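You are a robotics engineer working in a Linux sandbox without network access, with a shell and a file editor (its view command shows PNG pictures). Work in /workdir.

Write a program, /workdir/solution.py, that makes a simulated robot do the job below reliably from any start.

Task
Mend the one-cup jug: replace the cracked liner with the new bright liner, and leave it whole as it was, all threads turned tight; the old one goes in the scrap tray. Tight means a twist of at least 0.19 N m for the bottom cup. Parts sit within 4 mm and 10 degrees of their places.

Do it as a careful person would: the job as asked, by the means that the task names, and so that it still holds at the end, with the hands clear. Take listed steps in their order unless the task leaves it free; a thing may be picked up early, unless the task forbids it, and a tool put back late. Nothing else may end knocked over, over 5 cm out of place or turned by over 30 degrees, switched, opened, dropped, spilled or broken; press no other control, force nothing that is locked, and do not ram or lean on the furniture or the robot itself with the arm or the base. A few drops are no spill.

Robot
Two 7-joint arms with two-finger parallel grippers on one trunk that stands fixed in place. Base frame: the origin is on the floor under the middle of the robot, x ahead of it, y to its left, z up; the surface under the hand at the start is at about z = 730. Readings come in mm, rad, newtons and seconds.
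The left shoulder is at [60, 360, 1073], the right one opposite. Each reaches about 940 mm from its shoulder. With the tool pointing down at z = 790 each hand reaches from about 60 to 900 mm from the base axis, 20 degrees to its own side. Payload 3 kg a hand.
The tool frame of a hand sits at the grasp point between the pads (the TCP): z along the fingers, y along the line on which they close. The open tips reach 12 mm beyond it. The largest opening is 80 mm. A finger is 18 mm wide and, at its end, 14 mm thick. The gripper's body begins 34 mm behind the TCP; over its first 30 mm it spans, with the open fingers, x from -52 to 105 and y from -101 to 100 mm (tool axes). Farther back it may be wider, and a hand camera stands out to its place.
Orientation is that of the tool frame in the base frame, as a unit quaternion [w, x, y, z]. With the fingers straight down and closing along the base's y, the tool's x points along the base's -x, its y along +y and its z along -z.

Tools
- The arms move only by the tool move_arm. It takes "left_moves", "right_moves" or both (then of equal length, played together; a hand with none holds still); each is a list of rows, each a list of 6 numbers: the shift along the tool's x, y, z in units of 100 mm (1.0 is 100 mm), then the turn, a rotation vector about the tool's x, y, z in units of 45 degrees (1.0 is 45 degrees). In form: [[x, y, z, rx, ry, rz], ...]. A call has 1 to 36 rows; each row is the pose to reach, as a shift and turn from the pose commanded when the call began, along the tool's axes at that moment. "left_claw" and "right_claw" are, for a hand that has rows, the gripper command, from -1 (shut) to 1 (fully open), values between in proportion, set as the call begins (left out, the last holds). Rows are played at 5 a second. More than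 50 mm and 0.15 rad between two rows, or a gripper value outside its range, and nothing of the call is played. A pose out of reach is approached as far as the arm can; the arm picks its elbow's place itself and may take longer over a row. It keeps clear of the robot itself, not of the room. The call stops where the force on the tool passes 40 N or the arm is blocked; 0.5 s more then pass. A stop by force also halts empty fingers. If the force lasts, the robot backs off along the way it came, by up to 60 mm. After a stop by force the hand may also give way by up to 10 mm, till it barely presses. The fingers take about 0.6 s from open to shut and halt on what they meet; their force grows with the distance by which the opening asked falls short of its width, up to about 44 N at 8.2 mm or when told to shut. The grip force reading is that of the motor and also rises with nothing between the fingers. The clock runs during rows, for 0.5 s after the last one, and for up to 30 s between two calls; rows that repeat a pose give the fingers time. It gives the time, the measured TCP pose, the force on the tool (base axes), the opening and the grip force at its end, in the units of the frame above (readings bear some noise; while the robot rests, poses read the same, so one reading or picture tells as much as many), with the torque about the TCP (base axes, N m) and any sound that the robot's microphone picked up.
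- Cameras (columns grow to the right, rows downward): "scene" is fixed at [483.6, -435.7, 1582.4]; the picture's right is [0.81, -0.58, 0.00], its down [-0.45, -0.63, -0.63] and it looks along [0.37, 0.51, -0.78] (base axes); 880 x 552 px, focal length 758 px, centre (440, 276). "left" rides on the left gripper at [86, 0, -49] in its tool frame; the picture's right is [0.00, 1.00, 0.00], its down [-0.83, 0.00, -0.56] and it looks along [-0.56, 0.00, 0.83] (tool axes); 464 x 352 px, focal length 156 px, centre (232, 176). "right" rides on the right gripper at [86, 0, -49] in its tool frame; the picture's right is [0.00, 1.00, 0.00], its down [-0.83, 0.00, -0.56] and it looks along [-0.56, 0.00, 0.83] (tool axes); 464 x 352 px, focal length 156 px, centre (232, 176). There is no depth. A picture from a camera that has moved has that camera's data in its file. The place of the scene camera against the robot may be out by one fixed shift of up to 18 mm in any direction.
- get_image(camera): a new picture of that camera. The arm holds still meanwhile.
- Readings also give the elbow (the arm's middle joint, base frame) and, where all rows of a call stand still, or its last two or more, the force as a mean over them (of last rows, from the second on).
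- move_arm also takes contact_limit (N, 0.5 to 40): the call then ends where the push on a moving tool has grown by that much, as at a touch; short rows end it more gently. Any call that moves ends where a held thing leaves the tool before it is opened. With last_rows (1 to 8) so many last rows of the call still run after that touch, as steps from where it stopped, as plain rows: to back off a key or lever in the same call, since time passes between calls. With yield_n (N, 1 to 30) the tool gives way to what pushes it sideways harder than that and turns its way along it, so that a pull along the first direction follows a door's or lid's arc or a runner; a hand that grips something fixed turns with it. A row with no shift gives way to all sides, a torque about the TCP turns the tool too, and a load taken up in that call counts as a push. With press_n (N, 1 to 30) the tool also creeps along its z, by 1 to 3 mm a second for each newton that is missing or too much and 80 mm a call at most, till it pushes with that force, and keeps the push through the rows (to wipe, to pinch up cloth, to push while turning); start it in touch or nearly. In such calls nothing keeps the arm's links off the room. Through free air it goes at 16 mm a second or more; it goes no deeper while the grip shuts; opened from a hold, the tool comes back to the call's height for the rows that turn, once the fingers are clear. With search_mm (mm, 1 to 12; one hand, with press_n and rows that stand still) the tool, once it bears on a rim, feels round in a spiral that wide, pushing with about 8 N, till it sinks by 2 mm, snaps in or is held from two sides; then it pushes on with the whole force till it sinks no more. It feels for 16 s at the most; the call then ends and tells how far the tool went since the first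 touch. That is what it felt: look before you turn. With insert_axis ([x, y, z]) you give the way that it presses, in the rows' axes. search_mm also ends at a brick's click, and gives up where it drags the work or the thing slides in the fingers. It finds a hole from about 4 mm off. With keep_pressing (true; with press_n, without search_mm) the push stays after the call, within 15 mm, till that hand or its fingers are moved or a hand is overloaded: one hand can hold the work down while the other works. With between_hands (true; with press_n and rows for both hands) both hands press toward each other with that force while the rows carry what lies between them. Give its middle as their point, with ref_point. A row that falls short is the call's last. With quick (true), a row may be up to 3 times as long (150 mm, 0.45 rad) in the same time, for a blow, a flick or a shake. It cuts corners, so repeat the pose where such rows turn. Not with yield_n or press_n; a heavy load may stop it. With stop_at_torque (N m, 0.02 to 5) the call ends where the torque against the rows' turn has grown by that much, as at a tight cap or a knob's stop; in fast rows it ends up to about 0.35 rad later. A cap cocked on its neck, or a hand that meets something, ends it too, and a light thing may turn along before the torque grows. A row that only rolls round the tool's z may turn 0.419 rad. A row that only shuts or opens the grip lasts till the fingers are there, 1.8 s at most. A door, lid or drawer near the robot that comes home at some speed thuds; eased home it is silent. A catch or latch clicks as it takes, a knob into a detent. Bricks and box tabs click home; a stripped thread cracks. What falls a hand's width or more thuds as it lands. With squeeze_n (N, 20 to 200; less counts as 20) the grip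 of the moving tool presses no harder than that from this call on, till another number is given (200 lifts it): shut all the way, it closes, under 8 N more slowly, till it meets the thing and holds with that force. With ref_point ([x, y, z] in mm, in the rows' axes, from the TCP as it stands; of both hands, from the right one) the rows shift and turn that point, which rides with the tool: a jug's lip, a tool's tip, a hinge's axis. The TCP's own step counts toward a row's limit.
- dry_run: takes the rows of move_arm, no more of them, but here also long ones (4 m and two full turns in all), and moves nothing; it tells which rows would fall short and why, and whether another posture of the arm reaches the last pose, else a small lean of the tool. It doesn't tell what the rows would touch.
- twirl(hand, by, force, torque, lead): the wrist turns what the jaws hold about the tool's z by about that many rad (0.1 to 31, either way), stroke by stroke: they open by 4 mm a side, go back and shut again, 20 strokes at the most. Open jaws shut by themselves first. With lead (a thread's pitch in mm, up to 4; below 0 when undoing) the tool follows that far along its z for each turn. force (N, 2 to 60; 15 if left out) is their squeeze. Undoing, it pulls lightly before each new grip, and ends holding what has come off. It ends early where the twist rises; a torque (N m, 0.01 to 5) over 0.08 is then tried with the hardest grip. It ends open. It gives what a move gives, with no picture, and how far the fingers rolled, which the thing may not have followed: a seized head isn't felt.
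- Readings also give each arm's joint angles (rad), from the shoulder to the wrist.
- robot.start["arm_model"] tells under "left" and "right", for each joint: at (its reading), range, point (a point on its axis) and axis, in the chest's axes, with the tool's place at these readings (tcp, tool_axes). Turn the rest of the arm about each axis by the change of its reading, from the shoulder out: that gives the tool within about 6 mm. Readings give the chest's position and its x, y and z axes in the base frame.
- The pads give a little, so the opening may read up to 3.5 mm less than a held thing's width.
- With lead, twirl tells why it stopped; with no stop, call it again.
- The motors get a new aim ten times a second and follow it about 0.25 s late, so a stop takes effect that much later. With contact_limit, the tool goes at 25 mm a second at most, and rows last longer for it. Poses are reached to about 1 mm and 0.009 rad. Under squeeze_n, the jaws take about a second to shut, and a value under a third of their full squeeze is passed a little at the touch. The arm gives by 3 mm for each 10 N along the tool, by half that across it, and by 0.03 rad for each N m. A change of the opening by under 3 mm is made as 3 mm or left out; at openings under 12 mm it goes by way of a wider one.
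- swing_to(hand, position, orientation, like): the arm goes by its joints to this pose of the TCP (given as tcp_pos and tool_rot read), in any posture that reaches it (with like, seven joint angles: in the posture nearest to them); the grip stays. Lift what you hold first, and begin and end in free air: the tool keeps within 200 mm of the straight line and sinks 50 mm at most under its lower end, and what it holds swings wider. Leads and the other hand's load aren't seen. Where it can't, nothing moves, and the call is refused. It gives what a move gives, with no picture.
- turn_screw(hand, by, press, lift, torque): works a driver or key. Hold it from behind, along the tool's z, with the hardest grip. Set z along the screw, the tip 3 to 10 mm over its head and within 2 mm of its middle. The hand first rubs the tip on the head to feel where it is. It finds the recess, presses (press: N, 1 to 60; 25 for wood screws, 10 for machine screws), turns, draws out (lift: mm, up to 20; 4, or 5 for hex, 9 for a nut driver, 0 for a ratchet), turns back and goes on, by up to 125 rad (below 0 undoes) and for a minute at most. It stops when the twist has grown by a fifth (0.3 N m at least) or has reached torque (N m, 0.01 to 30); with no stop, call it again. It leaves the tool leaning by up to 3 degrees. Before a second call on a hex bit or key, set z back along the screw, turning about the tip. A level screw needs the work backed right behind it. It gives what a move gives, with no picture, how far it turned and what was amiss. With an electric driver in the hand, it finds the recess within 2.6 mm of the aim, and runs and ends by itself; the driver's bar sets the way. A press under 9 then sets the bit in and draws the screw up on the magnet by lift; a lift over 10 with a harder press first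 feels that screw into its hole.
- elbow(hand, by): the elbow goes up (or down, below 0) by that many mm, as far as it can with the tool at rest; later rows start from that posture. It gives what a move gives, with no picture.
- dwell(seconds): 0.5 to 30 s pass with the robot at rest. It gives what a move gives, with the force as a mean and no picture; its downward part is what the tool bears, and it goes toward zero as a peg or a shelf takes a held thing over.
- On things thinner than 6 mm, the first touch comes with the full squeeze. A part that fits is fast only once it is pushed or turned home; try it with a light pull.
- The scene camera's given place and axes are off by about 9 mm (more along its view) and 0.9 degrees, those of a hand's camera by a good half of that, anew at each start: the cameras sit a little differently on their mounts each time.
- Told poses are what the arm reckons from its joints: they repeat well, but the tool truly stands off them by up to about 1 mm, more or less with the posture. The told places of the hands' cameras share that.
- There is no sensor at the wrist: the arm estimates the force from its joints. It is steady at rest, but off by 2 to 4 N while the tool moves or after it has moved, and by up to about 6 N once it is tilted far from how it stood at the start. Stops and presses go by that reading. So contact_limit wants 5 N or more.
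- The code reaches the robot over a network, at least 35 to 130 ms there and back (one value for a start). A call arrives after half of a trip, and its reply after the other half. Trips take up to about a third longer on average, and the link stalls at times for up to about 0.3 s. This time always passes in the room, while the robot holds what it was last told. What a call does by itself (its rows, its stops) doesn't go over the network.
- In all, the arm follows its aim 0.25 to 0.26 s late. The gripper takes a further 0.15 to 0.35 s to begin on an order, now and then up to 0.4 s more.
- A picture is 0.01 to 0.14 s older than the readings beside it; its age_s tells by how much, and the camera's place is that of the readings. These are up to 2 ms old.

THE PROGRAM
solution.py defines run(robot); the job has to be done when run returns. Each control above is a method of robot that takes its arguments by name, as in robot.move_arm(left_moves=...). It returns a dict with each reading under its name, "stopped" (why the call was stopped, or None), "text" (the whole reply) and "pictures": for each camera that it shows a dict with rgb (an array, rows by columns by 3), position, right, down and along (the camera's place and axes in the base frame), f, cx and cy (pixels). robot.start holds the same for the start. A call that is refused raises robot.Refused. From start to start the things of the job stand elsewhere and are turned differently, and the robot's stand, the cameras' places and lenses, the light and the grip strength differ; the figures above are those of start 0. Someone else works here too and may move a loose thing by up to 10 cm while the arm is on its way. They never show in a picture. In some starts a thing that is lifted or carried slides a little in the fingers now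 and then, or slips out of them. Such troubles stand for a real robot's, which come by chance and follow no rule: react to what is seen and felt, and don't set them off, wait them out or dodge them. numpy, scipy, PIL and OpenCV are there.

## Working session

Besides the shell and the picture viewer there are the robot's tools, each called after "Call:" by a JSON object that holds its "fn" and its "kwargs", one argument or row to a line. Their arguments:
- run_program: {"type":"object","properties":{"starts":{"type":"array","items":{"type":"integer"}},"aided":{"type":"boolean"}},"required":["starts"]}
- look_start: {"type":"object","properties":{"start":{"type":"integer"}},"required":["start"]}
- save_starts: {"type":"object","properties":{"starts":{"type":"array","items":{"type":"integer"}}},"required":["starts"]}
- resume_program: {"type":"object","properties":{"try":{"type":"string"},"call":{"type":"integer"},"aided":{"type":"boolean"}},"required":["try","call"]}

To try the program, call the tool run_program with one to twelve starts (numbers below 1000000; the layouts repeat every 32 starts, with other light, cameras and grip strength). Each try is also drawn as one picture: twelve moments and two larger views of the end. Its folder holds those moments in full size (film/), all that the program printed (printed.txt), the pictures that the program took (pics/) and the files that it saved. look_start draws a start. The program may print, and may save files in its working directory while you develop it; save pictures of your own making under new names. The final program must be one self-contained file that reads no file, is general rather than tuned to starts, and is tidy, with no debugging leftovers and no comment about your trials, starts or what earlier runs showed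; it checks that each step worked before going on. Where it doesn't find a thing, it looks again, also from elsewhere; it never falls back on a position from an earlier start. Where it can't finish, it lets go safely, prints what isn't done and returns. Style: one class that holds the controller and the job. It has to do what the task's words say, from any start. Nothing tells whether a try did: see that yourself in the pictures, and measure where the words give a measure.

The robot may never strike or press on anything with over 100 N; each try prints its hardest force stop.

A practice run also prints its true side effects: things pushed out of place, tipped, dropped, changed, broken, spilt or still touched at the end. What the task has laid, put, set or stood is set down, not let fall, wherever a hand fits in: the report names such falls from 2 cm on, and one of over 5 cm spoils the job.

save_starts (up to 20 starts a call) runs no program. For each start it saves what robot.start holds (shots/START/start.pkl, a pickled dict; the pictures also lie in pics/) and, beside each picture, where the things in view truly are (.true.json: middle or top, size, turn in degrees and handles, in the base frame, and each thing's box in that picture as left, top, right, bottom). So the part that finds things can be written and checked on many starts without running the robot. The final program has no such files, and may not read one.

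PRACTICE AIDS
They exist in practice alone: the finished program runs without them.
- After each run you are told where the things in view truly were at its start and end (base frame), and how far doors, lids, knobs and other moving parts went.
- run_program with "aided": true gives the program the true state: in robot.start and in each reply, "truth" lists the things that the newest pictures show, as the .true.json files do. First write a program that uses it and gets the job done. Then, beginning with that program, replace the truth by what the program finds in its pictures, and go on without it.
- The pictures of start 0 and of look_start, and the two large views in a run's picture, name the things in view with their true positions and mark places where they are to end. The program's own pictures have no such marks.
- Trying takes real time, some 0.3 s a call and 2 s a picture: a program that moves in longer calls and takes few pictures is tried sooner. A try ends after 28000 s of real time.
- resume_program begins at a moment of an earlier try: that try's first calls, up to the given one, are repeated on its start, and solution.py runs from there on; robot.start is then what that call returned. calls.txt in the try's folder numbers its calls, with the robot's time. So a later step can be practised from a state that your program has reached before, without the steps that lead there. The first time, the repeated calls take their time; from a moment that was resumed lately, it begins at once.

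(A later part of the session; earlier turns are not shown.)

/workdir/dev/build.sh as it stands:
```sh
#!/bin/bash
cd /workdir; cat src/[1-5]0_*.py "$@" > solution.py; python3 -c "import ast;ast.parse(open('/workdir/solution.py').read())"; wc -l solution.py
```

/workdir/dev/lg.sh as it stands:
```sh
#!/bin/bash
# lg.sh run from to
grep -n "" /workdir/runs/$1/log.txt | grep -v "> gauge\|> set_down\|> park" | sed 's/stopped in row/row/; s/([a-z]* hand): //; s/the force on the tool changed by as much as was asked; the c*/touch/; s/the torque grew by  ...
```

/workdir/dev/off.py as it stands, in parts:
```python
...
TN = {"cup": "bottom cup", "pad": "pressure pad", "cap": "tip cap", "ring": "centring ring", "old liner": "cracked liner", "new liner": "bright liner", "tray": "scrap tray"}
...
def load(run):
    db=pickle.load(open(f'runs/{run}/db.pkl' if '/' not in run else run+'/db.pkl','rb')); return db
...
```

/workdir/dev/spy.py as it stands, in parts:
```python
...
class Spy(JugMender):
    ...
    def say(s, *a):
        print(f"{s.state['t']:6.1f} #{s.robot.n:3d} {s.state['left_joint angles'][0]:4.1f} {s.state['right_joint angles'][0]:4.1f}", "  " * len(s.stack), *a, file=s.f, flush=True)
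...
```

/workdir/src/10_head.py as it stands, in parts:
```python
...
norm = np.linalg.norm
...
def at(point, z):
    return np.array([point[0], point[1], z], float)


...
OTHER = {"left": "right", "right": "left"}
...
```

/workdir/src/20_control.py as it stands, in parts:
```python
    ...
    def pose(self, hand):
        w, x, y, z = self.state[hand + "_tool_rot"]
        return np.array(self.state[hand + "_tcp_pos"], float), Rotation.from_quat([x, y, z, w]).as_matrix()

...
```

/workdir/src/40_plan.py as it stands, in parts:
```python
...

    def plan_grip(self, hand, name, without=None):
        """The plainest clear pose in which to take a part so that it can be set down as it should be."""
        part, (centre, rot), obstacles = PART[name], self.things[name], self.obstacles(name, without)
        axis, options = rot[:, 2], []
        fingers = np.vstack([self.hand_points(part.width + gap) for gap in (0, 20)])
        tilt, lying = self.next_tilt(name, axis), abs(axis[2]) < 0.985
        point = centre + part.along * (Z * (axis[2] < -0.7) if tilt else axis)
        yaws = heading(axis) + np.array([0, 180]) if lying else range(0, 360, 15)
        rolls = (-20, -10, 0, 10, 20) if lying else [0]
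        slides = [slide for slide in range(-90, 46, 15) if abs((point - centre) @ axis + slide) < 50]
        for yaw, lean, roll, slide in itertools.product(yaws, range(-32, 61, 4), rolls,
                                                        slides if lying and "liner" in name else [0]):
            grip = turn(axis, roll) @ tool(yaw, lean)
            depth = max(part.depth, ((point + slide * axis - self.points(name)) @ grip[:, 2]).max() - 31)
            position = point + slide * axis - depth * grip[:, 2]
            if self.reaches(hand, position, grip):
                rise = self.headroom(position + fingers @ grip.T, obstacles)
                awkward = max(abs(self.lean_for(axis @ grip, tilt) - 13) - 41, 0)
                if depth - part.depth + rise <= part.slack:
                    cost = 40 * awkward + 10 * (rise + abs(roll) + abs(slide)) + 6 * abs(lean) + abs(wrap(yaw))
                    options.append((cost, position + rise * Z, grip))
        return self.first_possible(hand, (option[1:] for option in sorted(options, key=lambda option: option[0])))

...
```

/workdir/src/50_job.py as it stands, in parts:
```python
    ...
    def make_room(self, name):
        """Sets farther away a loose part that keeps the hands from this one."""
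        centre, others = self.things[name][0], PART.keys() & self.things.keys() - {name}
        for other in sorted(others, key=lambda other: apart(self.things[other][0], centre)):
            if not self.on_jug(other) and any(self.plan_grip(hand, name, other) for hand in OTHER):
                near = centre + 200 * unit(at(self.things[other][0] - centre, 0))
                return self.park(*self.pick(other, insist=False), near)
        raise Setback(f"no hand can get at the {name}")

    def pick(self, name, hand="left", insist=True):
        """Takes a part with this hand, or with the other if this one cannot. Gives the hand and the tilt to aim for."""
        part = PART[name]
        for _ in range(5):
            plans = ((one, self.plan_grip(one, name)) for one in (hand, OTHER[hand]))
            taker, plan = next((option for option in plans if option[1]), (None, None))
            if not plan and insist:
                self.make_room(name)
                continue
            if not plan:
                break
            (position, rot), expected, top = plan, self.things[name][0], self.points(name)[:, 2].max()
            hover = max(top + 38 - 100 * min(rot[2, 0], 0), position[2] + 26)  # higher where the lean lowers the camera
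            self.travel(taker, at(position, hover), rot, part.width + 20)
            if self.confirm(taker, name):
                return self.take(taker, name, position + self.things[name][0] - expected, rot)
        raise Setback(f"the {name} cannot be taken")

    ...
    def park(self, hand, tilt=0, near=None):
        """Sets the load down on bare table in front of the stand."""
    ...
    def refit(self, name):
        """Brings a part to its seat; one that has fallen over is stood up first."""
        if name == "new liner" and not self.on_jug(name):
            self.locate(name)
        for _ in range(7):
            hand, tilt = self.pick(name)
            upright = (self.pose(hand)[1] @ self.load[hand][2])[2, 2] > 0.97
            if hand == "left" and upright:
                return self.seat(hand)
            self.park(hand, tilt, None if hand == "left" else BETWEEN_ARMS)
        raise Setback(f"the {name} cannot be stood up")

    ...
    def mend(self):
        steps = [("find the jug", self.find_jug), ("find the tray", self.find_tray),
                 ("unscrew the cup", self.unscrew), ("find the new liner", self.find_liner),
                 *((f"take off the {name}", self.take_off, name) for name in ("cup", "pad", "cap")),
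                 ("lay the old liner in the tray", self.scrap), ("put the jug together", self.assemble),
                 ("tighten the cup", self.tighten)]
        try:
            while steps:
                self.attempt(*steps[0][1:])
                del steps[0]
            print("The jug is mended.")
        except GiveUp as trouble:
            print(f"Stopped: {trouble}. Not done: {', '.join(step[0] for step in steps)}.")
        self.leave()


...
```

```bash
cd /workdir; for d in runs/04[0-7]_start*; do [ -f $d/log.txt ] && grep -m1 -A6 "plan_grip .* new liner" $d/log.txt | grep "plan_grip\|grip .* w" | sed 's/.*plan_grip//; s/.*grip .* w/w/; s/array//g; s/  */ /g' | tr '\n' ' ' | sed "s|^|$(basename $d) |; s/$/\n/"; done | grep -v "0., -0., 0.\]" | sort -t_ -k2 | cut -c1-150
```

```text
047_start12  left new liner (([858. , -7.6, 862.2]), ([ -7.2, -27. , -15. ])) w 42.2 
045_start12  left new liner (([859.2, -8.1, 862.2]), ([ -7.2, -27. , -15. ])) 
046_start13  left new liner (([768. , 236.5, 852.5]), ([ -0., -0., -30.])) w 46.1 
045_start14  left new liner (([839.2, 102.9, 852.3]), ([ -3.1, -11.6, -15. ])) w 46.1 
047_start16  left new liner (([904.7, 243.5, 852. ]), ([ 0., -20., 0.])) w 46.2 
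042_start19  left new liner (([790.6, 31.5, 852.4]), ([ 0., -8., 0.])) w 46.0 
042_start25  left new liner (([811.3, 45.9, 852.4]), ([ -2.1, -7.7, -15. ])) w 46.2 
042_start28  left new liner (([855.7, 246.1, 852.4]), ([ 0., -8., 0.])) w 45.7 
045_start29  left new liner (([842.6, 221.3, 852.5]), ([ 0., -4., 0.])) w 45.9 
046_start29  left new liner (([843.4, 220.8, 852.5]), ([ 0., -4., 0.])) w 45.9 
```

```bash
cd /workdir; python3 - <<'EOF'
def sub(f,a,b):
    s=open(f).read(); assert s.count(a)==1,(f,a,s.count(a)); open(f,'w').write(s.replace(a,b))
P='src/40_plan.py'; J='src/50_job.py'
sub(P,'''    def plan_grip(self, hand, name, without=None):
        """The plainest clear pose in which to take a part so that it can be set down as it should be."""
''','''    def plan_grip(self, hand, name, firm=False, without=None):
        """The plainest clear pose in which to take a part so that it can be set down as it should be.

        A firm grip uses little of the part's slack. The thing named by `without` does not count as an obstacle.
        """
''')
sub(P,'''<= part.slack:''','''<= part.slack * (0.35 if firm else 1):''')
sub(J,'''any(self.plan_grip(hand, name, other) for hand in OTHER)''','''any(self.plan_grip(hand, name, without=other) for hand in OTHER)''')
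sub(J,'''            plans = ((one, self.plan_grip(one, name)) for one in (hand, OTHER[hand]))''','''            plans = ((one, self.plan_grip(one, name, firm)) for firm in (True, False) for one in (hand, OTHER[hand]))''')
EOF
dev/build.sh dev/spy.py; awk 'length>120{print FILENAME": "FNR": "length}' src/*
```

```text
1125 solution.py
```

Call:
{"fn": "run_program", "kwargs": {
  "starts": [12,44,76,14,16,19,25,28],
  "aided": true
}}

```text
start 12: the program ran to its end; ended at 450 s after 279 calls; force stops 0; side effects: none; picture: runs/051_start12/film.png
truly, at the start (base frame, mm): one-cup jug middle [758.0, 60.0, 802.0], turned -90.0 degrees; bright liner middle [861.0, -8.0, 799.0], turned 165.0 degrees; bottom cup middle [758.0, 80.0, 885.0], turned -90.0 degrees; scrap top [620.0, -156.0, 734.0], turned -72.0 degrees; scrap tray middle [620.0, -156.0, 747.0], turned -72.0 degrees; pump bellows middle [708.0, 525.0, 744.0], turned -90.0 degrees; pump spring middle [783.0, 520.0, 743.0], turned -90.0 degrees
truly, at the end (base frame, mm): one-cup jug middle [759.0, 59.0, 802.0], turned -90.0 degrees; bottom cup middle [759.0, 80.0, 885.0], turned -88.0 degrees; cracked liner middle [612.0, -158.0, 758.0], turned 18.0 degrees; scrap top [620.0, -156.0, 734.0], turned -72.0 degrees; scrap tray middle [620.0, -156.0, 747.0], turned -72.0 degrees
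The jug is mended.
rel yaw 2.0

start 44: the program ran to its end; ended at 536 s after 346 calls; force stops 0; side effects: none; picture: runs/051_start44/film.png
truly, at the start (base frame, mm): one-cup jug middle [758.0, 59.0, 802.0], turned -90.0 degrees; bright liner middle [861.0, -9.0, 799.0], turned 165.0 degrees; bottom cup middle [758.0, 80.0, 885.0], turned -90.0 degrees; scrap top [620.0, -156.0, 734.0], turned -72.0 degrees; scrap tray middle [620.0, -156.0, 747.0], turned -72.0 degrees
truly, at the end (base frame, mm): one-cup jug middle [759.0, 58.0, 802.0], turned -89.0 degrees; bottom cup middle [759.0, 79.0, 885.0], turned -87.0 degrees; cracked liner middle [624.0, -155.0, 757.0], turned 18.0 degrees; scrap top [620.0, -156.0, 734.0], turned -72.0 degrees; scrap tray middle [620.0, -156.0, 747.0], turned -72.0 degrees; pump bellows middle [708.0, 525.0, 744.0], turned -90.0 degrees
Setback: the new liner cannot be brought over the jug as it is held.
The jug is mended.
rel yaw 2.0

start 76: the program ran to its end; ended at 492 s after 323 calls; force stops 0; side effects: none; picture: runs/051_start76/film.png
truly, at the start (base frame, mm): one-cup jug middle [758.0, 59.0, 802.0], turned -90.0 degrees; bright liner middle [861.0, -9.0, 799.0], turned 165.0 degrees; bottom cup middle [758.0, 80.0, 885.0], turned -90.0 degrees; scrap top [620.0, -156.0, 734.0], turned -72.0 degrees; scrap tray middle [620.0, -156.0, 747.0], turned -72.0 degrees; pump bellows middle [708.0, 525.0, 744.0], turned -90.0 degrees; pump spring middle [783.0, 520.0, 743.0], turned -90.0 degrees
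truly, at the end (base frame, mm): one-cup jug middle [758.0, 58.0, 802.0], turned -89.0 degrees; bottom cup middle [758.0, 79.0, 885.0], turned -87.0 degrees; cracked liner middle [618.0, -158.0, 758.0], turned 18.0 degrees; scrap top [620.0, -156.0, 734.0], turned -72.0 degrees; scrap tray middle [620.0, -156.0, 747.0], turned -72.0 degrees
Setback: the new liner cannot be brought over the jug as it is held.
The jug is mended.
rel yaw 2.0

start 14: the program ran to its end; ended at 437 s after 270 calls; force stops 0; side effects: none; picture: runs/051_start14/film.png
truly, at the start (base frame, mm): one-cup jug middle [758.0, 59.0, 802.0], turned -90.0 degrees; bright liner middle [841.0, 102.0, 799.0], turned -19.0 degrees; bottom cup middle [758.0, 80.0, 885.0], turned -90.0 degrees; scrap top [720.0, -194.0, 734.0], turned -74.0 degrees; scrap tray middle [720.0, -194.0, 747.0], turned -74.0 degrees
truly, at the end (base frame, mm): one-cup jug middle [758.0, 58.0, 802.0], turned -89.0 degrees; bottom cup middle [757.0, 79.0, 885.0], turned -88.0 degrees; cracked liner middle [744.0, -186.0, 758.0], turned 16.0 degrees; scrap top [720.0, -194.0, 734.0], turned -74.0 degrees; scrap tray middle [720.0, -194.0, 747.0], turned -74.0 degrees; pump bellows middle [708.0, 525.0, 744.0], turned -90.0 degrees
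The jug is mended.
rel yaw 1.0

start 16: the program ran to its end; ended at 435 s after 273 calls; force stops 0; side effects: none; picture: runs/051_start16/film.png
truly, at the start (base frame, mm): one-cup jug middle [808.0, 110.0, 802.0], turned -90.0 degrees; bright liner middle [906.0, 242.0, 799.0], turned 45.0 degrees; bottom cup middle [808.0, 130.0, 885.0], turned -90.0 degrees; scrap top [773.0, -67.0, 734.0], turned -87.0 degrees; scrap tray middle [773.0, -67.0, 747.0], turned -87.0 degrees
truly, at the end (base frame, mm): one-cup jug middle [809.0, 109.0, 802.0], turned -89.0 degrees; bottom cup middle [809.0, 129.0, 885.0], turned -87.0 degrees; cracked liner middle [766.0, -65.0, 758.0], turned 3.0 degrees; scrap top [773.0, -67.0, 734.0], turned -87.0 degrees
The jug is mended.
rel yaw 2.0

start 19: the program ran to its end; ended at 452 s after 270 calls; force stops 0; side effects: none; picture: runs/051_start19/film.png
truly, at the start (base frame, mm): one-cup jug middle [708.0, 9.0, 802.0], turned -90.0 degrees; bright liner middle [791.0, 33.0, 799.0], turned -41.0 degrees; bottom cup middle [708.0, 30.0, 885.0], turned -90.0 degrees; scrap top [585.0, -233.0, 734.0], turned -95.0 degrees; scrap tray middle [585.0, -233.0, 747.0], turned -95.0 degrees
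truly, at the end (base frame, mm): one-cup jug middle [709.0, 9.0, 802.0], turned -89.0 degrees; bottom cup middle [708.0, 29.0, 885.0], turned -89.0 degrees; cracked liner middle [577.0, -231.0, 758.0], turned -4.0 degrees; scrap top [585.0, -233.0, 734.0], turned -95.0 degrees; scrap tray middle [585.0, -233.0, 747.0], turned -95.0 degrees; pump bellows middle [658.0, 475.0, 744.0], turned -90.0 degrees; pump spring middle [733.0, 470.0, 743.0], turned -90.0 degrees
The jug is mended.
rel yaw 0.0

start 25: the program ran to its end; ended at 463 s after 274 calls; force stops 0; side effects: none; picture: runs/051_start25/film.png
truly, at the start (base frame, mm): one-cup jug middle [708.0, 10.0, 802.0], turned -90.0 degrees; bright liner middle [812.0, 47.0, 799.0], turned -57.0 degrees; bottom cup middle [708.0, 30.0, 885.0], turned -90.0 degrees; scrap top [562.0, -104.0, 734.0], turned -76.0 degrees; scrap tray middle [562.0, -104.0, 747.0], turned -76.0 degrees; leaflet middle [975.0, -24.0, 973.0], turned -89.0 degrees; pump bellows middle [658.0, 475.0, 744.0], turned -90.0 degrees; pump spring middle [733.0, 470.0, 743.0], turned -90.0 degrees
truly, at the end (base frame, mm): one-cup jug middle [709.0, 9.0, 802.0], turned -89.0 degrees; bottom cup middle [708.0, 29.0, 885.0], turned -88.0 degrees; cracked liner middle [561.0, -105.0, 758.0], turned 13.0 degrees; scrap top [562.0, -104.0, 734.0], turned -76.0 degrees; pump bellows middle [658.0, 475.0, 744.0], turned -90.0 degrees; scrap tray middle [562.0, -104.0, 747.0], turned -76.0 degrees; pump spring middle [733.0, 470.0, 743.0], turned -90.0 degrees
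The jug is mended.
rel yaw 1.0

start 28: the program ran to its end; ended at 432 s after 274 calls; force stops 0; side effects: none; picture: runs/051_start28/film.png
truly, at the start (base frame, mm): one-cup jug middle [758.0, 60.0, 802.0], turned -90.0 degrees; bright liner middle [855.0, 246.0, 799.0], turned 99.0 degrees; bottom cup middle [758.0, 80.0, 885.0], turned -90.0 degrees; scrap top [816.0, -189.0, 734.0], turned -105.0 degrees; pump bellows middle [708.0, 525.0, 744.0], turned -90.0 degrees; pump spring middle [783.0, 520.0, 743.0], turned -90.0 degrees
truly, at the end (base frame, mm): one-cup jug middle [759.0, 59.0, 802.0], turned -90.0 degrees; bottom cup middle [759.0, 79.0, 885.0], turned -87.0 degrees; cracked liner middle [821.0, -192.0, 758.0], turned -15.0 degrees; scrap top [811.0, -187.0, 734.0], turned -105.0 degrees; pump bellows middle [708.0, 525.0, 744.0], turned -90.0 degrees
The jug is mended.
rel yaw 3.0
```

```bash
cd /workdir; for r in 12 44 76; do echo == $r; grep "new liner\|plan_seating\|plan_parking" runs/051_start$r/log.txt | awk '/refit new liner/{f=1} f' | grep -v "> \|identify" | head -14 | sed 's/array//g; s/  */ /g' | cut -c1-140; done
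```

```text
== 12
 238.2 #155 0.3 0.7 plan_grip left new liner (([858.1, -9.5, 851. ]), ([ 9.3, -34.8, -165. ]))
 246.4 #159 0.4 0.7 confirm left new liner True
 251.6 #162 0.4 0.7 grip left new liner [855.4, -9.8, 851.6] w 46.0
 251.6 #164 0.4 0.7 plan_seating left (([756.7, 76.2, 890.2]), ([ 34.8, -9.3, -105. ]))
 257.6 #168 0.5 0.7 plan_seating left (([760. , 84.1, 890.2]), ([-31.2, 18. , 60. ]))
 282.2 #176 0.3 0.7 confirm left new liner True
 282.2 #176 0.3 0.7 seated new liner True
 292.3 #186 0.4 0.7 plan_seating left (([757.4, 80.8, 897.8]), ([ 0., -0., 0.]))
 297.5 #190 0.3 0.7 plan_seating left (([757.4, 80.8, 896.5]), ([ 0., -0., 0.]))
 315.7 #204 0.3 0.7 plan_seating left (([757.1, 80.9, 899.2]), ([ 0., -0., 0.]))
 320.9 #208 0.3 0.7 plan_seating left (([757.1, 80.9, 898. ]), ([ 0., -0., 0.]))
 340.4 #222 0.1 0.7 plan_seating left (([757.1, 80.8, 897. ]), ([ 0., -0., 0.]))
 346.6 #226 0.3 0.7 plan_seating left (([757.1, 80.8, 896.9]), ([ 0., -0., 0.]))
== 44
 242.9 #163 0.3 0.6 plan_grip left new liner (([858.7, -10.8, 851. ]), ([ 10.4, -38.6, -165. ]))
 251.5 #167 0.4 0.6 confirm left new liner True
 256.5 #170 0.4 0.6 grip left new liner [855.3, -10.9, 851.0] w 46.0
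 256.5 #170 0.4 0.6 plan_seating left None
 256.5 #170 0.4 0.6 ! seat left InterruptedError('the new liner cannot be brought over the jug as it is held')
 256.5 #170 0.4 0.6 ! refit new liner InterruptedError('the new liner cannot be brought over the jug as it is held')
 256.5 #170 0.4 0.6 ! assemble InterruptedError('the new liner cannot be brought over the jug as it is held')
 256.5 #171 0.4 0.6 plan_parking left (([553.2, 200.1, 851.5]), ([ 0., 40., 0.]))
 305.2 #209 0.1 0.7 plan_grip left new liner (([547.3, 199.3, 852.5]), ([ 0., -0., 0.]))
 308.3 #212 0.1 0.7 confirm left new liner True
 313.1 #215 0.2 0.7 grip left new liner [547.2, 200.5, 852.8] w 46.0
 313.1 #216 0.2 0.7 plan_seating left (([757.6, 80.5, 887.2]), ([ 0., -0., 0.]))
 319.1 #220 0.3 0.7 plan_seating left (([757.6, 80.5, 887.2]), ([ 0., -0., 0.]))
 335.9 #228 0.3 0.7 confirm left new liner True
== 76
 234.2 #155 0.3 0.7 plan_grip left new liner (([859.5, -10.5, 851. ]), ([ 10.4, -38.6, -165. ]))
 242.6 #159 0.4 0.7 confirm left new liner True
 248.1 #162 0.4 0.7 grip left new liner [855.6, -10.4, 850.6] w 45.9
 248.1 #162 0.4 0.7 plan_seating left None
 248.1 #162 0.4 0.7 ! seat left InterruptedError('the new liner cannot be brought over the jug as it is held')
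 248.1 #162 0.4 0.7 ! refit new liner InterruptedError('the new liner cannot be brought over the jug as it is held')
 248.1 #162 0.4 0.7 ! assemble InterruptedError('the new liner cannot be brought over the jug as it is held')
 248.1 #163 0.4 0.7 plan_parking left (([553.2, 184.8, 851.1]), ([ 0., 40., 0.]))
 295.6 #201 0.1 0.7 plan_grip left new liner (([546.9, 184.2, 852.5]), ([ 0., -0., 0.]))
 298.9 #204 0.2 0.7 confirm left new liner True
 303.9 #207 0.2 0.7 grip left new liner [548.1, 184.6, 852.6] w 45.9
 303.9 #208 0.2 0.7 plan_seating left (([758.5, 79.2, 887.2]), ([ 0., -0., 0.]))
 309.8 #212 0.3 0.7 plan_seating left (([758.5, 79.2, 887.2]), ([ 0., -0., 0.]))
 326.8 #220 0.3 0.7 confirm left new liner True
```

```bash
cd /workdir; python3 - <<'EOF'
def sub(f,a,b):
    s=open(f).read(); assert s.count(a)==1,(f,a,s.count(a)); open(f,'w').write(s.replace(a,b))
J='src/50_job.py'
sub(J,'''        """Brings a part to its seat; one that has fallen over is stood up first."""''','''        """Brings a part to its seat; one that has fallen over or is held askew is first stood on the table."""''')
sub(J,'''            upright = (self.pose(hand)[1] @ self.load[hand][2])[2, 2] > 0.97
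            if hand == "left" and upright:
''','''            axis = self.load[hand][2][:, 2]
            if hand == "left" and axis[2] < -0.9 and (self.pose(hand)[1] @ axis)[2] > 0.97:
''')
EOF
cat >> dev/drop.py <<'EOF'
PLANS = [["ring"], [("old liner", "scrap", R, "over")], [("pad", T, L, "over")], [("cap", T, L, "up"), ("pad", A, L, "over")], [("cap", T, L, "over")], [("new liner", A, L, "over")],
         [("cup", A, L, "over")], [("old liner", "scrap", L, "over")], [("cap", A, L, "over")], [("pad", A, L, "over")], [("cup", T, L, "over")], ["ring"]]
_assemble = Spy.assemble
def assemble(s):
    if "ring" in s.drops:
        s.drops.remove("ring"); s.say("DROP ring"); s.stack.append("harness"); s.park(*s.pick("ring")); s.stack.pop(); s.things["ring"] = at(s.jug, 867.5), UPRIGHT
    return _assemble(s)
Spy.assemble = assemble
EOF
rm -rf dev/ctr/*; dev/build.sh dev/spy.py dev/drop.py
```

```text
1159 solution.py
```

Call:
{"fn": "run_program", "kwargs": {
  "starts": [1,11,21,0,3,6,7,8,10,13,15,12],
  "aided": true
}}

```text
start 1: the program ran to its end; ended at 517 s after 347 calls; force stops 0; side effects: none; picture: runs/052_start1/film.png
truly, at the start (base frame, mm): one-cup jug middle [708.0, 10.0, 802.0], turned -90.0 degrees; bright liner middle [672.0, 218.0, 799.0], turned -151.0 degrees; bottom cup middle [708.0, 30.0, 885.0], turned -90.0 degrees; scrap top [738.0, -228.0, 734.0], turned -108.0 degrees; scrap tray middle [738.0, -228.0, 747.0], turned -108.0 degrees
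truly, at the end (base frame, mm): one-cup jug middle [708.0, 8.0, 802.0], turned -89.0 degrees; bottom cup middle [708.0, 29.0, 885.0], turned -88.0 degrees; cracked liner middle [732.0, -227.0, 758.0], turned -17.0 degrees; scrap top [738.0, -228.0, 734.0], turned -108.0 degrees; scrap tray middle [738.0, -228.0, 747.0], turned -108.0 degrees
plan [('cap', 'take_off', 'left', 'over')]
Setback: the cap slipped out of the fingers.
Setback: the cap cannot be taken.
The jug is mended.
rel yaw 1.0

start 11: the program ran to its end; ended at 541 s after 362 calls; force stops 0; side effects: none; picture: runs/052_start11/film.png
truly, at the start (base frame, mm): one-cup jug middle [708.0, 110.0, 802.0], turned -90.0 degrees; bright liner middle [665.0, 284.0, 799.0], turned -60.0 degrees; bottom cup middle [708.0, 130.0, 885.0], turned -90.0 degrees; scrap top [715.0, -97.0, 734.0], turned -96.0 degrees; scrap tray middle [715.0, -97.0, 747.0], turned -96.0 degrees
truly, at the end (base frame, mm): one-cup jug middle [708.0, 109.0, 802.0], turned -90.0 degrees; bottom cup middle [708.0, 130.0, 885.0], turned -89.0 degrees; cracked liner middle [718.0, -97.0, 758.0], turned -5.0 degrees; scrap top [715.0, -97.0, 734.0], turned -96.0 degrees
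plan [('cap', 'take_off', 'left', 'up'), ('pad', 'assemble', 'left', 'over')]
Setback: the cap slipped out of the fingers.
Setback: the cap is not where it was.
Setback: the pad slipped out of the fingers.
The jug is mended.
rel yaw 1.0

start 21: the program ran to its end; ended at 494 s after 324 calls; force stops 0; side effects: none; picture: runs/052_start21/film.png
truly, at the start (base frame, mm): one-cup jug middle [708.0, 9.0, 802.0], turned -90.0 degrees; bright liner middle [748.0, 255.0, 799.0], turned -93.0 degrees; bottom cup middle [708.0, 30.0, 885.0], turned -90.0 degrees; scrap top [597.0, -185.0, 734.0], turned -92.0 degrees; pump bellows middle [658.0, 475.0, 744.0], turned -90.0 degrees; scrap tray middle [597.0, -185.0, 747.0], turned -92.0 degrees; pump spring middle [733.0, 470.0, 743.0], turned -90.0 degrees; press cap middle [813.0, 450.0, 737.0], turned -90.0 degrees
truly, at the end (base frame, mm): one-cup jug middle [709.0, 8.0, 802.0], turned -89.0 degrees; bottom cup middle [708.0, 29.0, 885.0], turned -86.0 degrees; cracked liner middle [600.0, -183.0, 757.0], turned -2.0 degrees; scrap top [597.0, -185.0, 734.0], turned -92.0 degrees; scrap tray middle [597.0, -185.0, 747.0], turned -92.0 degrees
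plan [('old liner', 'scrap', 'left', 'over')]
Setback: the old liner slipped out of the fingers.
The jug is mended.
rel yaw 3.0

start 0: the program ran to its end; ended at 599 s after 395 calls; force stops 0; side effects: none; picture: runs/052_start0/film.png
truly, at the start (base frame, mm): one-cup jug middle [758.0, 59.0, 802.0], turned -90.0 degrees; bright liner middle [651.0, 187.0, 799.0], turned -21.0 degrees; bottom cup middle [758.0, 80.0, 885.0], turned -90.0 degrees; scrap top [793.0, -166.0, 734.0], turned -73.0 degrees
truly, at the end (base frame, mm): one-cup jug middle [759.0, 58.0, 802.0], turned -90.0 degrees; bottom cup middle [759.0, 79.0, 885.0], turned -86.0 degrees; cracked liner middle [797.0, -165.0, 757.0], turned 17.0 degrees; scrap top [793.0, -166.0, 734.0], turned -73.0 degrees; pump bellows middle [708.0, 525.0, 744.0], turned -90.0 degrees
plan [('new liner', 'assemble', 'left', 'over')]
Setback: the new liner slipped out of the fingers.
Setback: the new liner slipped out of the fingers.
Setback: the cap is not where it was.
The jug is mended.
rel yaw 4.0

start 3: the program ran to its end; ended at 233 s after 179 calls; force stops 0; side effects: rw cup on the floor; picture: runs/052_start3/film.png
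truly, at the start (base frame, mm): one-cup jug middle [758.0, 60.0, 802.0], turned -90.0 degrees; bright liner middle [582.0, 145.0, 799.0], turned 23.0 degrees; bottom cup middle [758.0, 80.0, 885.0], turned -90.0 degrees; scrap top [826.0, -202.0, 734.0], turned -71.0 degrees; scrap tray middle [826.0, -202.0, 747.0], turned -71.0 degrees; pump bellows middle [708.0, 525.0, 744.0], turned -90.0 degrees
truly, at the end (base frame, mm): one-cup jug middle [767.0, 62.0, 802.0], turned -63.0 degrees; bright liner middle [582.0, 145.0, 799.0], turned 23.0 degrees; centring ring middle [758.0, 80.0, 868.0], turned -62.0 degrees; pressure pad middle [757.0, 79.0, 892.0], turned -62.0 degrees; bottom cup middle [-40.0, 274.0, 33.0], turned 89.0 degrees; cracked liner middle [758.0, 80.0, 823.0], turned -63.0 degrees; scrap top [826.0, -202.0, 734.0], turned -71.0 degrees; pump bellows middle [708.0, 525.0, 744.0], turned -90.0 degrees
plan [('cup', 'take_off', 'left', 'over')]
Setback: the cup slipped out of the fingers.
Stopped: the cup is nowhere to be seen. Not done: take off the cup, take off the pad, take off the cap, lay the old liner in the tray, put the jug together, tighten the cup.
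rel yaw 152.0

start 6: the program ran to its end; ended at 580 s after 360 calls; force stops 0; side effects: none; picture: runs/052_start6/film.png
truly, at the start (base frame, mm): one-cup jug middle [758.0, 160.0, 802.0], turned -90.0 degrees; bright liner middle [751.0, 320.0, 799.0], turned 67.0 degrees; bottom cup middle [758.0, 180.0, 885.0], turned -90.0 degrees; scrap top [780.0, -55.0, 734.0], turned -115.0 degrees; scrap tray middle [780.0, -55.0, 747.0], turned -115.0 degrees
truly, at the end (base frame, mm): one-cup jug middle [758.0, 158.0, 802.0], turned -90.0 degrees; bottom cup middle [758.0, 179.0, 885.0], turned -126.0 degrees; cracked liner middle [778.0, -53.0, 758.0], turned -27.0 degrees; scrap top [780.0, -55.0, 734.0], turned -115.0 degrees
plan [('cup', 'assemble', 'left', 'over')]
Setback: the pad slipped out of the fingers.
Setback: the cup slipped out of the fingers.
swing left
The jug is mended.
rel yaw -36.0

start 7: the program ran to its end; ended at 526 s after 358 calls; force stops 0; side effects: none; picture: runs/052_start7/film.png
truly, at the start (base frame, mm): one-cup jug middle [758.0, 10.0, 802.0], turned -90.0 degrees; bright liner middle [788.0, 198.0, 799.0], turned -34.0 degrees; bottom cup middle [758.0, 30.0, 885.0], turned -90.0 degrees; scrap top [804.0, -252.0, 734.0], turned -120.0 degrees; pump bellows middle [708.0, 475.0, 744.0], turned -90.0 degrees; pump spring middle [783.0, 470.0, 743.0], turned -90.0 degrees; leaflet middle [1009.0, -8.0, 973.0], turned -90.0 degrees
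truly, at the end (base frame, mm): one-cup jug middle [759.0, 9.0, 802.0], turned -90.0 degrees; bottom cup middle [759.0, 29.0, 885.0], turned -89.0 degrees; cracked liner middle [812.0, -256.0, 758.0], turned -30.0 degrees; scrap top [804.0, -252.0, 734.0], turned -120.0 degrees; pump bellows middle [708.0, 475.0, 744.0], turned -90.0 degrees
plan ['ring']
Setback: the ring is not on its seat.
The jug is mended.
rel yaw 1.0

start 8: the program ran to its end; ended at 459 s after 290 calls; force stops 0; side effects: none; picture: runs/052_start8/film.png
truly, at the start (base frame, mm): one-cup jug middle [708.0, 60.0, 802.0], turned -90.0 degrees; bright liner middle [722.0, 255.0, 799.0], turned -106.0 degrees; bottom cup middle [708.0, 80.0, 885.0], turned -90.0 degrees; scrap top [774.0, -150.0, 734.0], turned -76.0 degrees; scrap tray middle [774.0, -150.0, 747.0], turned -76.0 degrees
truly, at the end (base frame, mm): one-cup jug middle [709.0, 59.0, 802.0], turned -90.0 degrees; bottom cup middle [709.0, 79.0, 885.0], turned -88.0 degrees; cracked liner middle [787.0, -146.0, 758.0], turned 12.0 degrees; scrap top [770.0, -151.0, 734.0], turned -77.0 degrees
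plan [('pad', 'take_off', 'left', 'over')]
Setback: the pad slipped out of the fingers.
The jug is mended.
rel yaw 2.0

start 10: the program ran to its end; ended at 539 s after 374 calls; force stops 0; side effects: none; picture: runs/052_start10/film.png
truly, at the start (base frame, mm): one-cup jug middle [708.0, 110.0, 802.0], turned -90.0 degrees; bright liner middle [725.0, 274.0, 799.0], turned -92.0 degrees; bottom cup middle [708.0, 130.0, 885.0], turned -90.0 degrees; scrap top [664.0, -108.0, 734.0], turned -108.0 degrees; scrap tray middle [664.0, -108.0, 747.0], turned -108.0 degrees; pump bellows middle [658.0, 575.0, 744.0], turned -90.0 degrees
truly, at the end (base frame, mm): one-cup jug middle [708.0, 109.0, 802.0], turned -89.0 degrees; bottom cup middle [708.0, 129.0, 885.0], turned -87.0 degrees; cracked liner middle [666.0, -108.0, 758.0], turned -18.0 degrees; scrap top [664.0, -108.0, 734.0], turned -108.0 degrees; pump bellows middle [658.0, 575.0, 744.0], turned -90.0 degrees; scrap tray middle [664.0, -108.0, 747.0], turned -108.0 degrees
plan [('cap', 'assemble', 'left', 'over')]
Setback: the cap slipped out of the fingers.
Setback: the cap cannot be taken.
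The jug is mended.
rel yaw 2.0

start 13: the program ran to its end; ended at 561 s after 363 calls; force stops 0; side effects: none; picture: runs/052_start13/film.png
truly, at the start (base frame, mm): one-cup jug middle [808.0, 110.0, 802.0], turned -90.0 degrees; bright liner middle [769.0, 236.0, 799.0], turned 156.0 degrees; bottom cup middle [808.0, 130.0, 885.0], turned -90.0 degrees; scrap top [742.0, -104.0, 734.0], turned -59.0 degrees; scrap tray middle [742.0, -104.0, 747.0], turned -59.0 degrees
truly, at the end (base frame, mm): one-cup jug middle [809.0, 109.0, 802.0], turned -90.0 degrees; bottom cup middle [809.0, 130.0, 885.0], turned -88.0 degrees; cracked liner middle [744.0, -99.0, 757.0], turned 31.0 degrees; scrap top [742.0, -104.0, 734.0], turned -59.0 degrees
plan ['ring']
Setback: the ring is not on its seat.
Setback: the pad slipped out of the fingers.
The jug is mended.
rel yaw 2.0

start 15: the program ran to its end; ended at 507 s after 312 calls; force stops 0; side effects: none; picture: runs/052_start15/film.png
truly, at the start (base frame, mm): one-cup jug middle [708.0, 110.0, 802.0], turned -90.0 degrees; bright liner middle [710.0, 287.0, 799.0], turned 34.0 degrees; bottom cup middle [708.0, 130.0, 885.0], turned -90.0 degrees; scrap top [724.0, -101.0, 734.0], turned -122.0 degrees; scrap tray middle [724.0, -101.0, 747.0], turned -122.0 degrees
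truly, at the end (base frame, mm): one-cup jug middle [708.0, 108.0, 802.0], turned -90.0 degrees; bottom cup middle [708.0, 129.0, 885.0], turned -87.0 degrees; cracked liner middle [728.0, -101.0, 757.0], turned -33.0 degrees; scrap top [724.0, -101.0, 734.0], turned -122.0 degrees
plan [('old liner', 'scrap', 'right', 'over')]
Setback: the old liner slipped out of the fingers.
The jug is mended.
rel yaw 3.0

start 12: the program ran to its end; ended at 560 s after 388 calls; force stops 0; side effects: none; picture: runs/052_start12/film.png
truly, at the start (base frame, mm): one-cup jug middle [758.0, 60.0, 802.0], turned -90.0 degrees; bright liner middle [861.0, -8.0, 799.0], turned 165.0 degrees; bottom cup middle [758.0, 80.0, 885.0], turned -90.0 degrees; scrap top [620.0, -156.0, 734.0], turned -72.0 degrees; scrap tray middle [620.0, -156.0, 747.0], turned -72.0 degrees; pump bellows middle [708.0, 525.0, 744.0], turned -90.0 degrees; pump spring middle [783.0, 520.0, 743.0], turned -90.0 degrees
truly, at the end (base frame, mm): one-cup jug middle [759.0, 59.0, 802.0], turned -89.0 degrees; bottom cup middle [759.0, 79.0, 885.0], turned -87.0 degrees; cracked liner middle [646.0, -147.0, 757.0], turned 20.0 degrees; scrap top [620.0, -156.0, 734.0], turned -72.0 degrees; scrap tray middle [620.0, -156.0, 747.0], turned -72.0 degrees
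plan [('pad', 'assemble', 'left', 'over')]
Setback: the pad slipped out of the fingers.
Setback: the cap is not where it was.
Setback: the pad slipped out of the fingers.
The jug is mended.
rel yaw 2.0
```

```bash
cd /workdir; f(){ n=$(grep -n "$2" runs/$1/log.txt | sed -n "${3:-1}p" | cut -d: -f1); echo "== $1"; W=150 dev/lg.sh $1 $((n-${4:-6})) $((n+${5:-4})) | grep -v "> locate\|> recover\|! refit\|! assemble\|! take_off"; }; f 052_start6 "! [a-z]* left.*pad slipped" 1 7 6; f 052_start13 "! [a-z]* left.*pad slipped" 1 7 6;  f 052_start12 "! [a-z]* left.*pad slipped" 2 7 6; f 052_start0 "! [a-z]* left.*liner slipped" 2 7 6; grep "stroke" runs/052_start6/log.txt | tail -7 | cut -c1-90
```

```text
== 052_start6
51: 147.9 # 90 -0.0 -0.1 plan_parking left (([607.6, 224.8, 744.9]), ([ 0., -0., 0.]))
53: 152.4 # 93 -0.2 -0.1 fit pad [22] q 0.73 [608.1 224.2 925.9] moved [0. 0. 0.5] err [-0.9 -0.8 0.9] tt 1 
55: 155.2 # 94 -0.1 -0.1 stop left [606.4, 224.7, 764.3] row 10 the held thing left the tool; the commanded pose is now the [-0.4, -1.6, -0.3]
56: 155.2 # 94 -0.1 -0.1 ! set_down left ('the pad slipped out of the fingers')
57: 155.2 # 94 -0.1 -0.1 ! park left ('the pad slipped out of the fingers')
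61: 160.2 # 99 -0.2 -0.1 identify pad [23, 24] q 0.87 [607. 223.5 738. ] axis [0. 0. 1.] err [-1. -1.5 0. ] tt 0
63: 167.4 #104 -0.3 0.3 identify tray [25, 26] q 0.85 [779.1 -53.6 747.5] axis [0. 0. 1.] err [-0.9 1.4 0.5] tt 0
== 052_start13
184: 383.9 #258 0.2 0.7 fit pad [59] q 0.91 [657.8 175.4 738. ] moved [ 1. -0.3 0. ] err [-0.2 0.4 0. ] tt 0 
185: 383.9 #258 0.2 0.7 confirm left pad True
186: 387.1 #260 0.2 0.7 feel left [658.0, 176.3, 744.9] above -0.1
187: 389.4 #261 0.2 0.7 grip left pad [658.0, 176.3, 745.0] w 35.8
188: 389.4 #261 0.2 0.7 > seat left
189: 389.4 #262 0.2 0.7 plan_seating left (([808.8, 132. , 899. ]), ([ 0., -0., 0.]))
190: 391.0 #263 0.2 0.7 stop left [657.3, 176.0, 817.1] row 4 the held thing left the tool; the commanded pose is now the [1.0, -0.4, 0.0]
191: 391.0 #263 0.2 0.7 ! seat left ('the pad slipped out of the fingers')
196: 395.9 #268 0.2 0.7 identify pad [60, 61] q 0.83 [655.9 175.6 738. ] axis [0. 0. 1.] err [-1.1 0.6 0. ] tt 0
== 052_start12
181: 375.3 #274 0.3 0.8 fit pad [50, 51, 62] q 0.84 [607.8 124.3 738. ] moved [0.6 0.2 0. ] err [-0.2 0.3 0. ] tt 0 
182: 375.3 #274 0.3 0.8 confirm left pad True
183: 378.6 #276 0.3 0.8 feel left [608.2, 123.9, 745.2] above 0.2
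184: 381.4 #277 0.3 0.8 grip left pad [608.3, 123.9, 745.3] w 35.7
185: 381.4 #277 0.3 0.8 > seat left
186: 381.4 #278 0.3 0.8 plan_seating left (([760. , 80.9, 899.3]), ([ 0., -0., 0.]))
187: 386.5 #280 0.3 0.8 DROP ('pad', 'assemble', 'left', 'over') [742.3 85.9 933.1]
188: 394.0 #283 0.3 0.8 ! seat left ('the pad slipped out of the fingers')
192: 395.4 #285 0.3 0.8 fit pad [63] q 0.00 [757.6 80.3 892. ] moved [0. 0. 0.] err [120.6 -22.7 154. ] tt 0 
193: 395.4 #285 0.3 0.8 ! confirm left pad ('the pad is not where it was')
194: 395.4 #285 0.3 0.8 seated pad False
== 052_start0
126: 282.0 #187 0.0 1.0 plan_grip left new liner (([649.3, 190.6, 852.5]), ([ 0., -0., 0.]))
127: 285.2 #190 0.0 1.0 confirm left new liner True
128: 288.5 #192 0.0 1.0 feel left [651.5, 190.7, 852.5] above 0.0
129: 290.7 #193 0.0 1.0 grip left new liner [651.5, 190.6, 852.6] w 46.2
130: 290.7 #193 0.0 1.0 > seat left
131: 290.7 #194 0.0 1.0 plan_seating left (([758.7, 79.4, 887.2]), ([ 0., -0., 0.]))
132: 295.4 #196 0.1 1.0 DROP ('new liner', 'assemble', 'left', 'over') [ 725. 114.7 1019.6]
133: 301.4 #199 0.1 1.0 ! seat left ('the new liner slipped out of the fingers')
138: 304.2 #203 0.1 1.0 identify new liner [47, 48] q 0.59 [670.3 229.5 753.5] axis [-0.5 0.9 0. ] err [-2.7 -0.5 -0.5] tt 90
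139: 308.2 #207 -0.1 1.0 identify new liner [49, 50] q 0.56 [672. 225.2 753.5] axis [-0.5 0.9 0. ] err [-1. -4.8 -0.5] tt 90
 521.5 #322  0.1  0.8    stroke 60 55.69149768671602 [757.1, 179.8, 890.2] q7 0.553
 531.3 #327  0.2  0.8    stroke 60 15.2406773504799 [757.8, 180.5, 888.9] q7 1.286
 537.6 #332  0.2  0.8    stroke 60 0.687549354156971 [757.4, 179.4, 889.7] q7 1.583
 544.3 #337  0.2  0.8    stroke 276 1.375098708313999 [757.6, 179.9, 890.1] q7 1.597
 551.5 #342  0.2  0.8    stroke 60 7.5630428957268805 [757.6, 179.6, 889.4] q7 1.489
 558.0 #347  0.2  0.8    stroke 60 0.9167324722093042 [757.7, 179.0, 889.4] q7 1.595
 564.5 #352  0.2  0.8    stroke 60 1.0886198107485825 [757.3, 179.5, 889.4] q7 1.597
```

```bash
cd /workdir; f(){ n=$(grep -n "$2" runs/$1/log.txt | sed -n "${3:-1}p" | cut -d: -f1); echo "== $1"; W=150 dev/lg.sh $1 $((n-${4:-6})) $((n+${5:-4})) | grep -v "> locate\|> recover\|! refit\|! assemble\|! take_off\|identify tray"; }; f 052_start12 "! [a-z_]* left.*pad slipped" 1 5 1;  f 052_start0 "! [a-z_]* left.*liner slipped" 1 7 5; f 052_start0 "! confirm left cap" 1 3 6;  f 052_start12 "! confirm left cap" 1 3 6; f 052_start11 "! confirm left cap" 1 8 6
```

```text
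== 052_start12
52: 143.9 # 94 0.2 -0.1 plan_parking left (([608. , 125.3, 745.3]), ([ 0., -0., 0.]))
54: 147.4 # 97 0.0 -0.1 fit pad [24] q 0.81 [607.6 124.7 927.2] moved [0. 0. 0.9] err [-0.4 -0.3 1.2] tt 1 
56: 150.1 # 98 0.1 -0.1 stop left [608.1, 125.5, 764.2] row 10 the held thing left the tool; the commanded pose is now the [1.0, -1.9, 0.3]
57: 150.1 # 98 0.1 -0.1 ! set_down left ('the pad slipped out of the fingers')
58: 150.1 # 98 0.1 -0.1 ! park left ('the pad slipped out of the fingers')
== 052_start0
97: 242.6 #150 0.0 1.0 plan_grip left new liner (([649.1, 187.4, 852.5]), ([ 0., -0., 0.]))
98: 245.9 #153 0.0 1.0 confirm left new liner True
99: 249.2 #155 0.0 1.0 feel left [651.5, 187.4, 852.9] above 0.4
100: 251.3 #156 0.0 1.0 grip left new liner [651.6, 187.5, 852.9] w 46.2
101: 251.3 #156 0.0 1.0 > seat left
102: 251.3 #157 0.0 1.0 plan_seating left (([759.1, 79.6, 887.2]), ([ 0., -0., 0.]))
103: 252.9 #158 0.0 1.0 stop left [651.2, 187.5, 919.4] row 4 the held thing left the tool; the commanded pose is now the [1.6, 0.8, 0.1]
104: 252.9 #158 0.0 1.0 ! seat left ('the new liner slipped out of the fingers')
109: 256.0 #162 0.0 1.0 identify new liner [33, 34] q 0.52 [649. 190.9 799. ] axis [0. 0. 1.] err [-2. -0.1 0. ] tt 0
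== 052_start0
185: 397.5 #269 0.2 1.0 > pick cap
186: 397.5 #270 0.2 1.0 plan_grip left cap (([604.7, 48.7, 743.5]), ([ 0., -0., 0.]))
187: 401.3 #273 0.2 1.0 fit cap [68] q 0.00 [604.7 48.7 736. ] moved [0. 0. 0.] err [ 39.7 -40.3 0. ] tt 2 
188: 401.3 #273 0.2 1.0 ! confirm left cap ('the cap is not where it was')
189: 401.3 #273 0.2 1.0 ! pick cap ('the cap is not where it was')
== 052_start12
140: 322.0 #227 0.3 0.7 > pick cap
141: 322.0 #228 0.3 0.7 plan_grip left cap (([592.9, 50.1, 743.5]), ([ 0., -0., 0.]))
142: 325.7 #231 0.3 0.7 fit cap [49] q 0.00 [592.9 50.1 736. ] moved [0. 0. 0.] err [-38.1 -27.9 -1. ] tt 4 
143: 325.7 #231 0.3 0.7 ! confirm left cap ('the cap is not where it was')
144: 325.7 #231 0.3 0.7 ! pick cap ('the cap is not where it was')
149: 330.7 #236 0.2 0.7 identify pad [50, 51] q 0.90 [607.2 124.1 738. ] axis [0. 0. 1.] err [-0.8 0.1 0. ] tt 0
== 052_start11
132: 299.8 #195 0.1 0.6 seated new liner True
133: 300.9 #197 0.1 0.6 fit ring [43] q 0.65 [709.7 131.1 867.5] moved [1.5 0.5 0. ] err [ 0.7 0.1 -0.5] tt 0 
134: 300.9 #197 0.1 0.6 confirm left ring True
135: 300.9 #197 0.1 0.6 seated ring True
136: 300.9 #197 0.1 0.6 > refit cap
137: 300.9 #197 0.1 0.6 > pick cap
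138: 300.9 #198 0.1 0.6 plan_grip left cap (([558.6, 100.5, 743.5]), ([ 0., -0., 0.]))
139: 304.6 #201 0.2 0.6 fit cap [44] q 0.00 [558.6 100.5 736. ] moved [0. 0. 0.] err [ 42.6 -26.5 0. ] tt 1 
140: 304.6 #201 0.2 0.6 ! confirm left cap ('the cap is not where it was')
141: 304.6 #201 0.2 0.6 ! pick cap ('the cap is not where it was')
```

```bash
cd /workdir; cat > dev/t15.py <<'EOF'
exec(open('dev/off.py').read())
for run in ('052_start11','052_start12','052_start0'):
    db=load(run); last=None; print(run); seen=None
    for k,d in enumerate(db):
        if TN['cap'] in d['seen']:
            t=d['truth'][TN['cap']]; c=np.array(t['centre'])
            if c[2]<745 and (last is None or norm(c-last)>2): print('  ',k,d['tag'][-45:],c,t['tilt'],'| last seen before:',seen)
            last=c; seen=(k,d['tag'][-40:])
EOF
python3 dev/t15.py
```

```text
052_start11
   33 ap/pick old liner left/confirm left old liner [558. 100. 736.] 0 | last seen before: (32, 'take_off cap/park left/gauge left')
   44 assemble/refit cap/pick cap/confirm left cap [516. 127. 736.] 1 | last seen before: (43, 'assemble/seated ring/confirm left ring')
   45 recover/locate tray [474. 154. 736.] 0 | last seen before: (44, 'mble/refit cap/pick cap/confirm left cap')
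052_start12
   35 ap/pick old liner left/confirm left old liner [593.  50. 736.] 0 | last seen before: (34, 'take_off cap/park left/gauge left')
   49 assemble/refit cap/pick cap/confirm left cap [631.  78. 737.] 4 | last seen before: (48, 'assemble/seated ring/confirm left ring')
   50 recover/locate pad [651.  92. 736.] 0 | last seen before: (49, 'mble/refit cap/pick cap/confirm left cap')
052_start0
   30 assemble/refit new liner/locate new liner [607.  49. 736.] 0 | last seen before: (24, 'take_off cap/park left/gauge left')
   68 assemble/refit cap/pick cap/confirm left cap [565.  89. 736.] 2 | last seen before: (65, 'ble/refit new liner/seat left/gauge left')
   69 recover/locate tray [553. 100. 736.] 0 | last seen before: (68, 'mble/refit cap/pick cap/confirm left cap')
```

```bash
cd /workdir; python3 - <<'EOF'
def sub(f,a,b):
    s=open(f).read(); assert s.count(a)==1,(f,a,s.count(a)); open(f,'w').write(s.replace(a,b))
J='src/50_job.py'
sub(J,'''        except GiveUp as trouble:
            print(f"Stopped''','''        except Exception as trouble:  # whatever ends the job, the hands still have to let go safely
            print(f"Stopped''')
EOF
dev/build.sh; awk 'length>120{print FILENAME": "FNR": "length}' solution.py; python3 -m pyflakes solution.py 2>&1 | head; grep -n "truth\|open(\|pickle" solution.py; ls runs | sed 's/.*start//' | sort -n | uniq | tr '\n' ' '
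```

```text
1058 solution.py
python3.13: No module named pyflakes
0 1 2 3 4 5 6 7 8 9 10 11 12 13 14 15 16 17 18 19 20 21 22 23 24 25 26 27 28 29 30 31 34 40 44 76 100 101 102 103 105 106 107 108 110 112 115 121 
```

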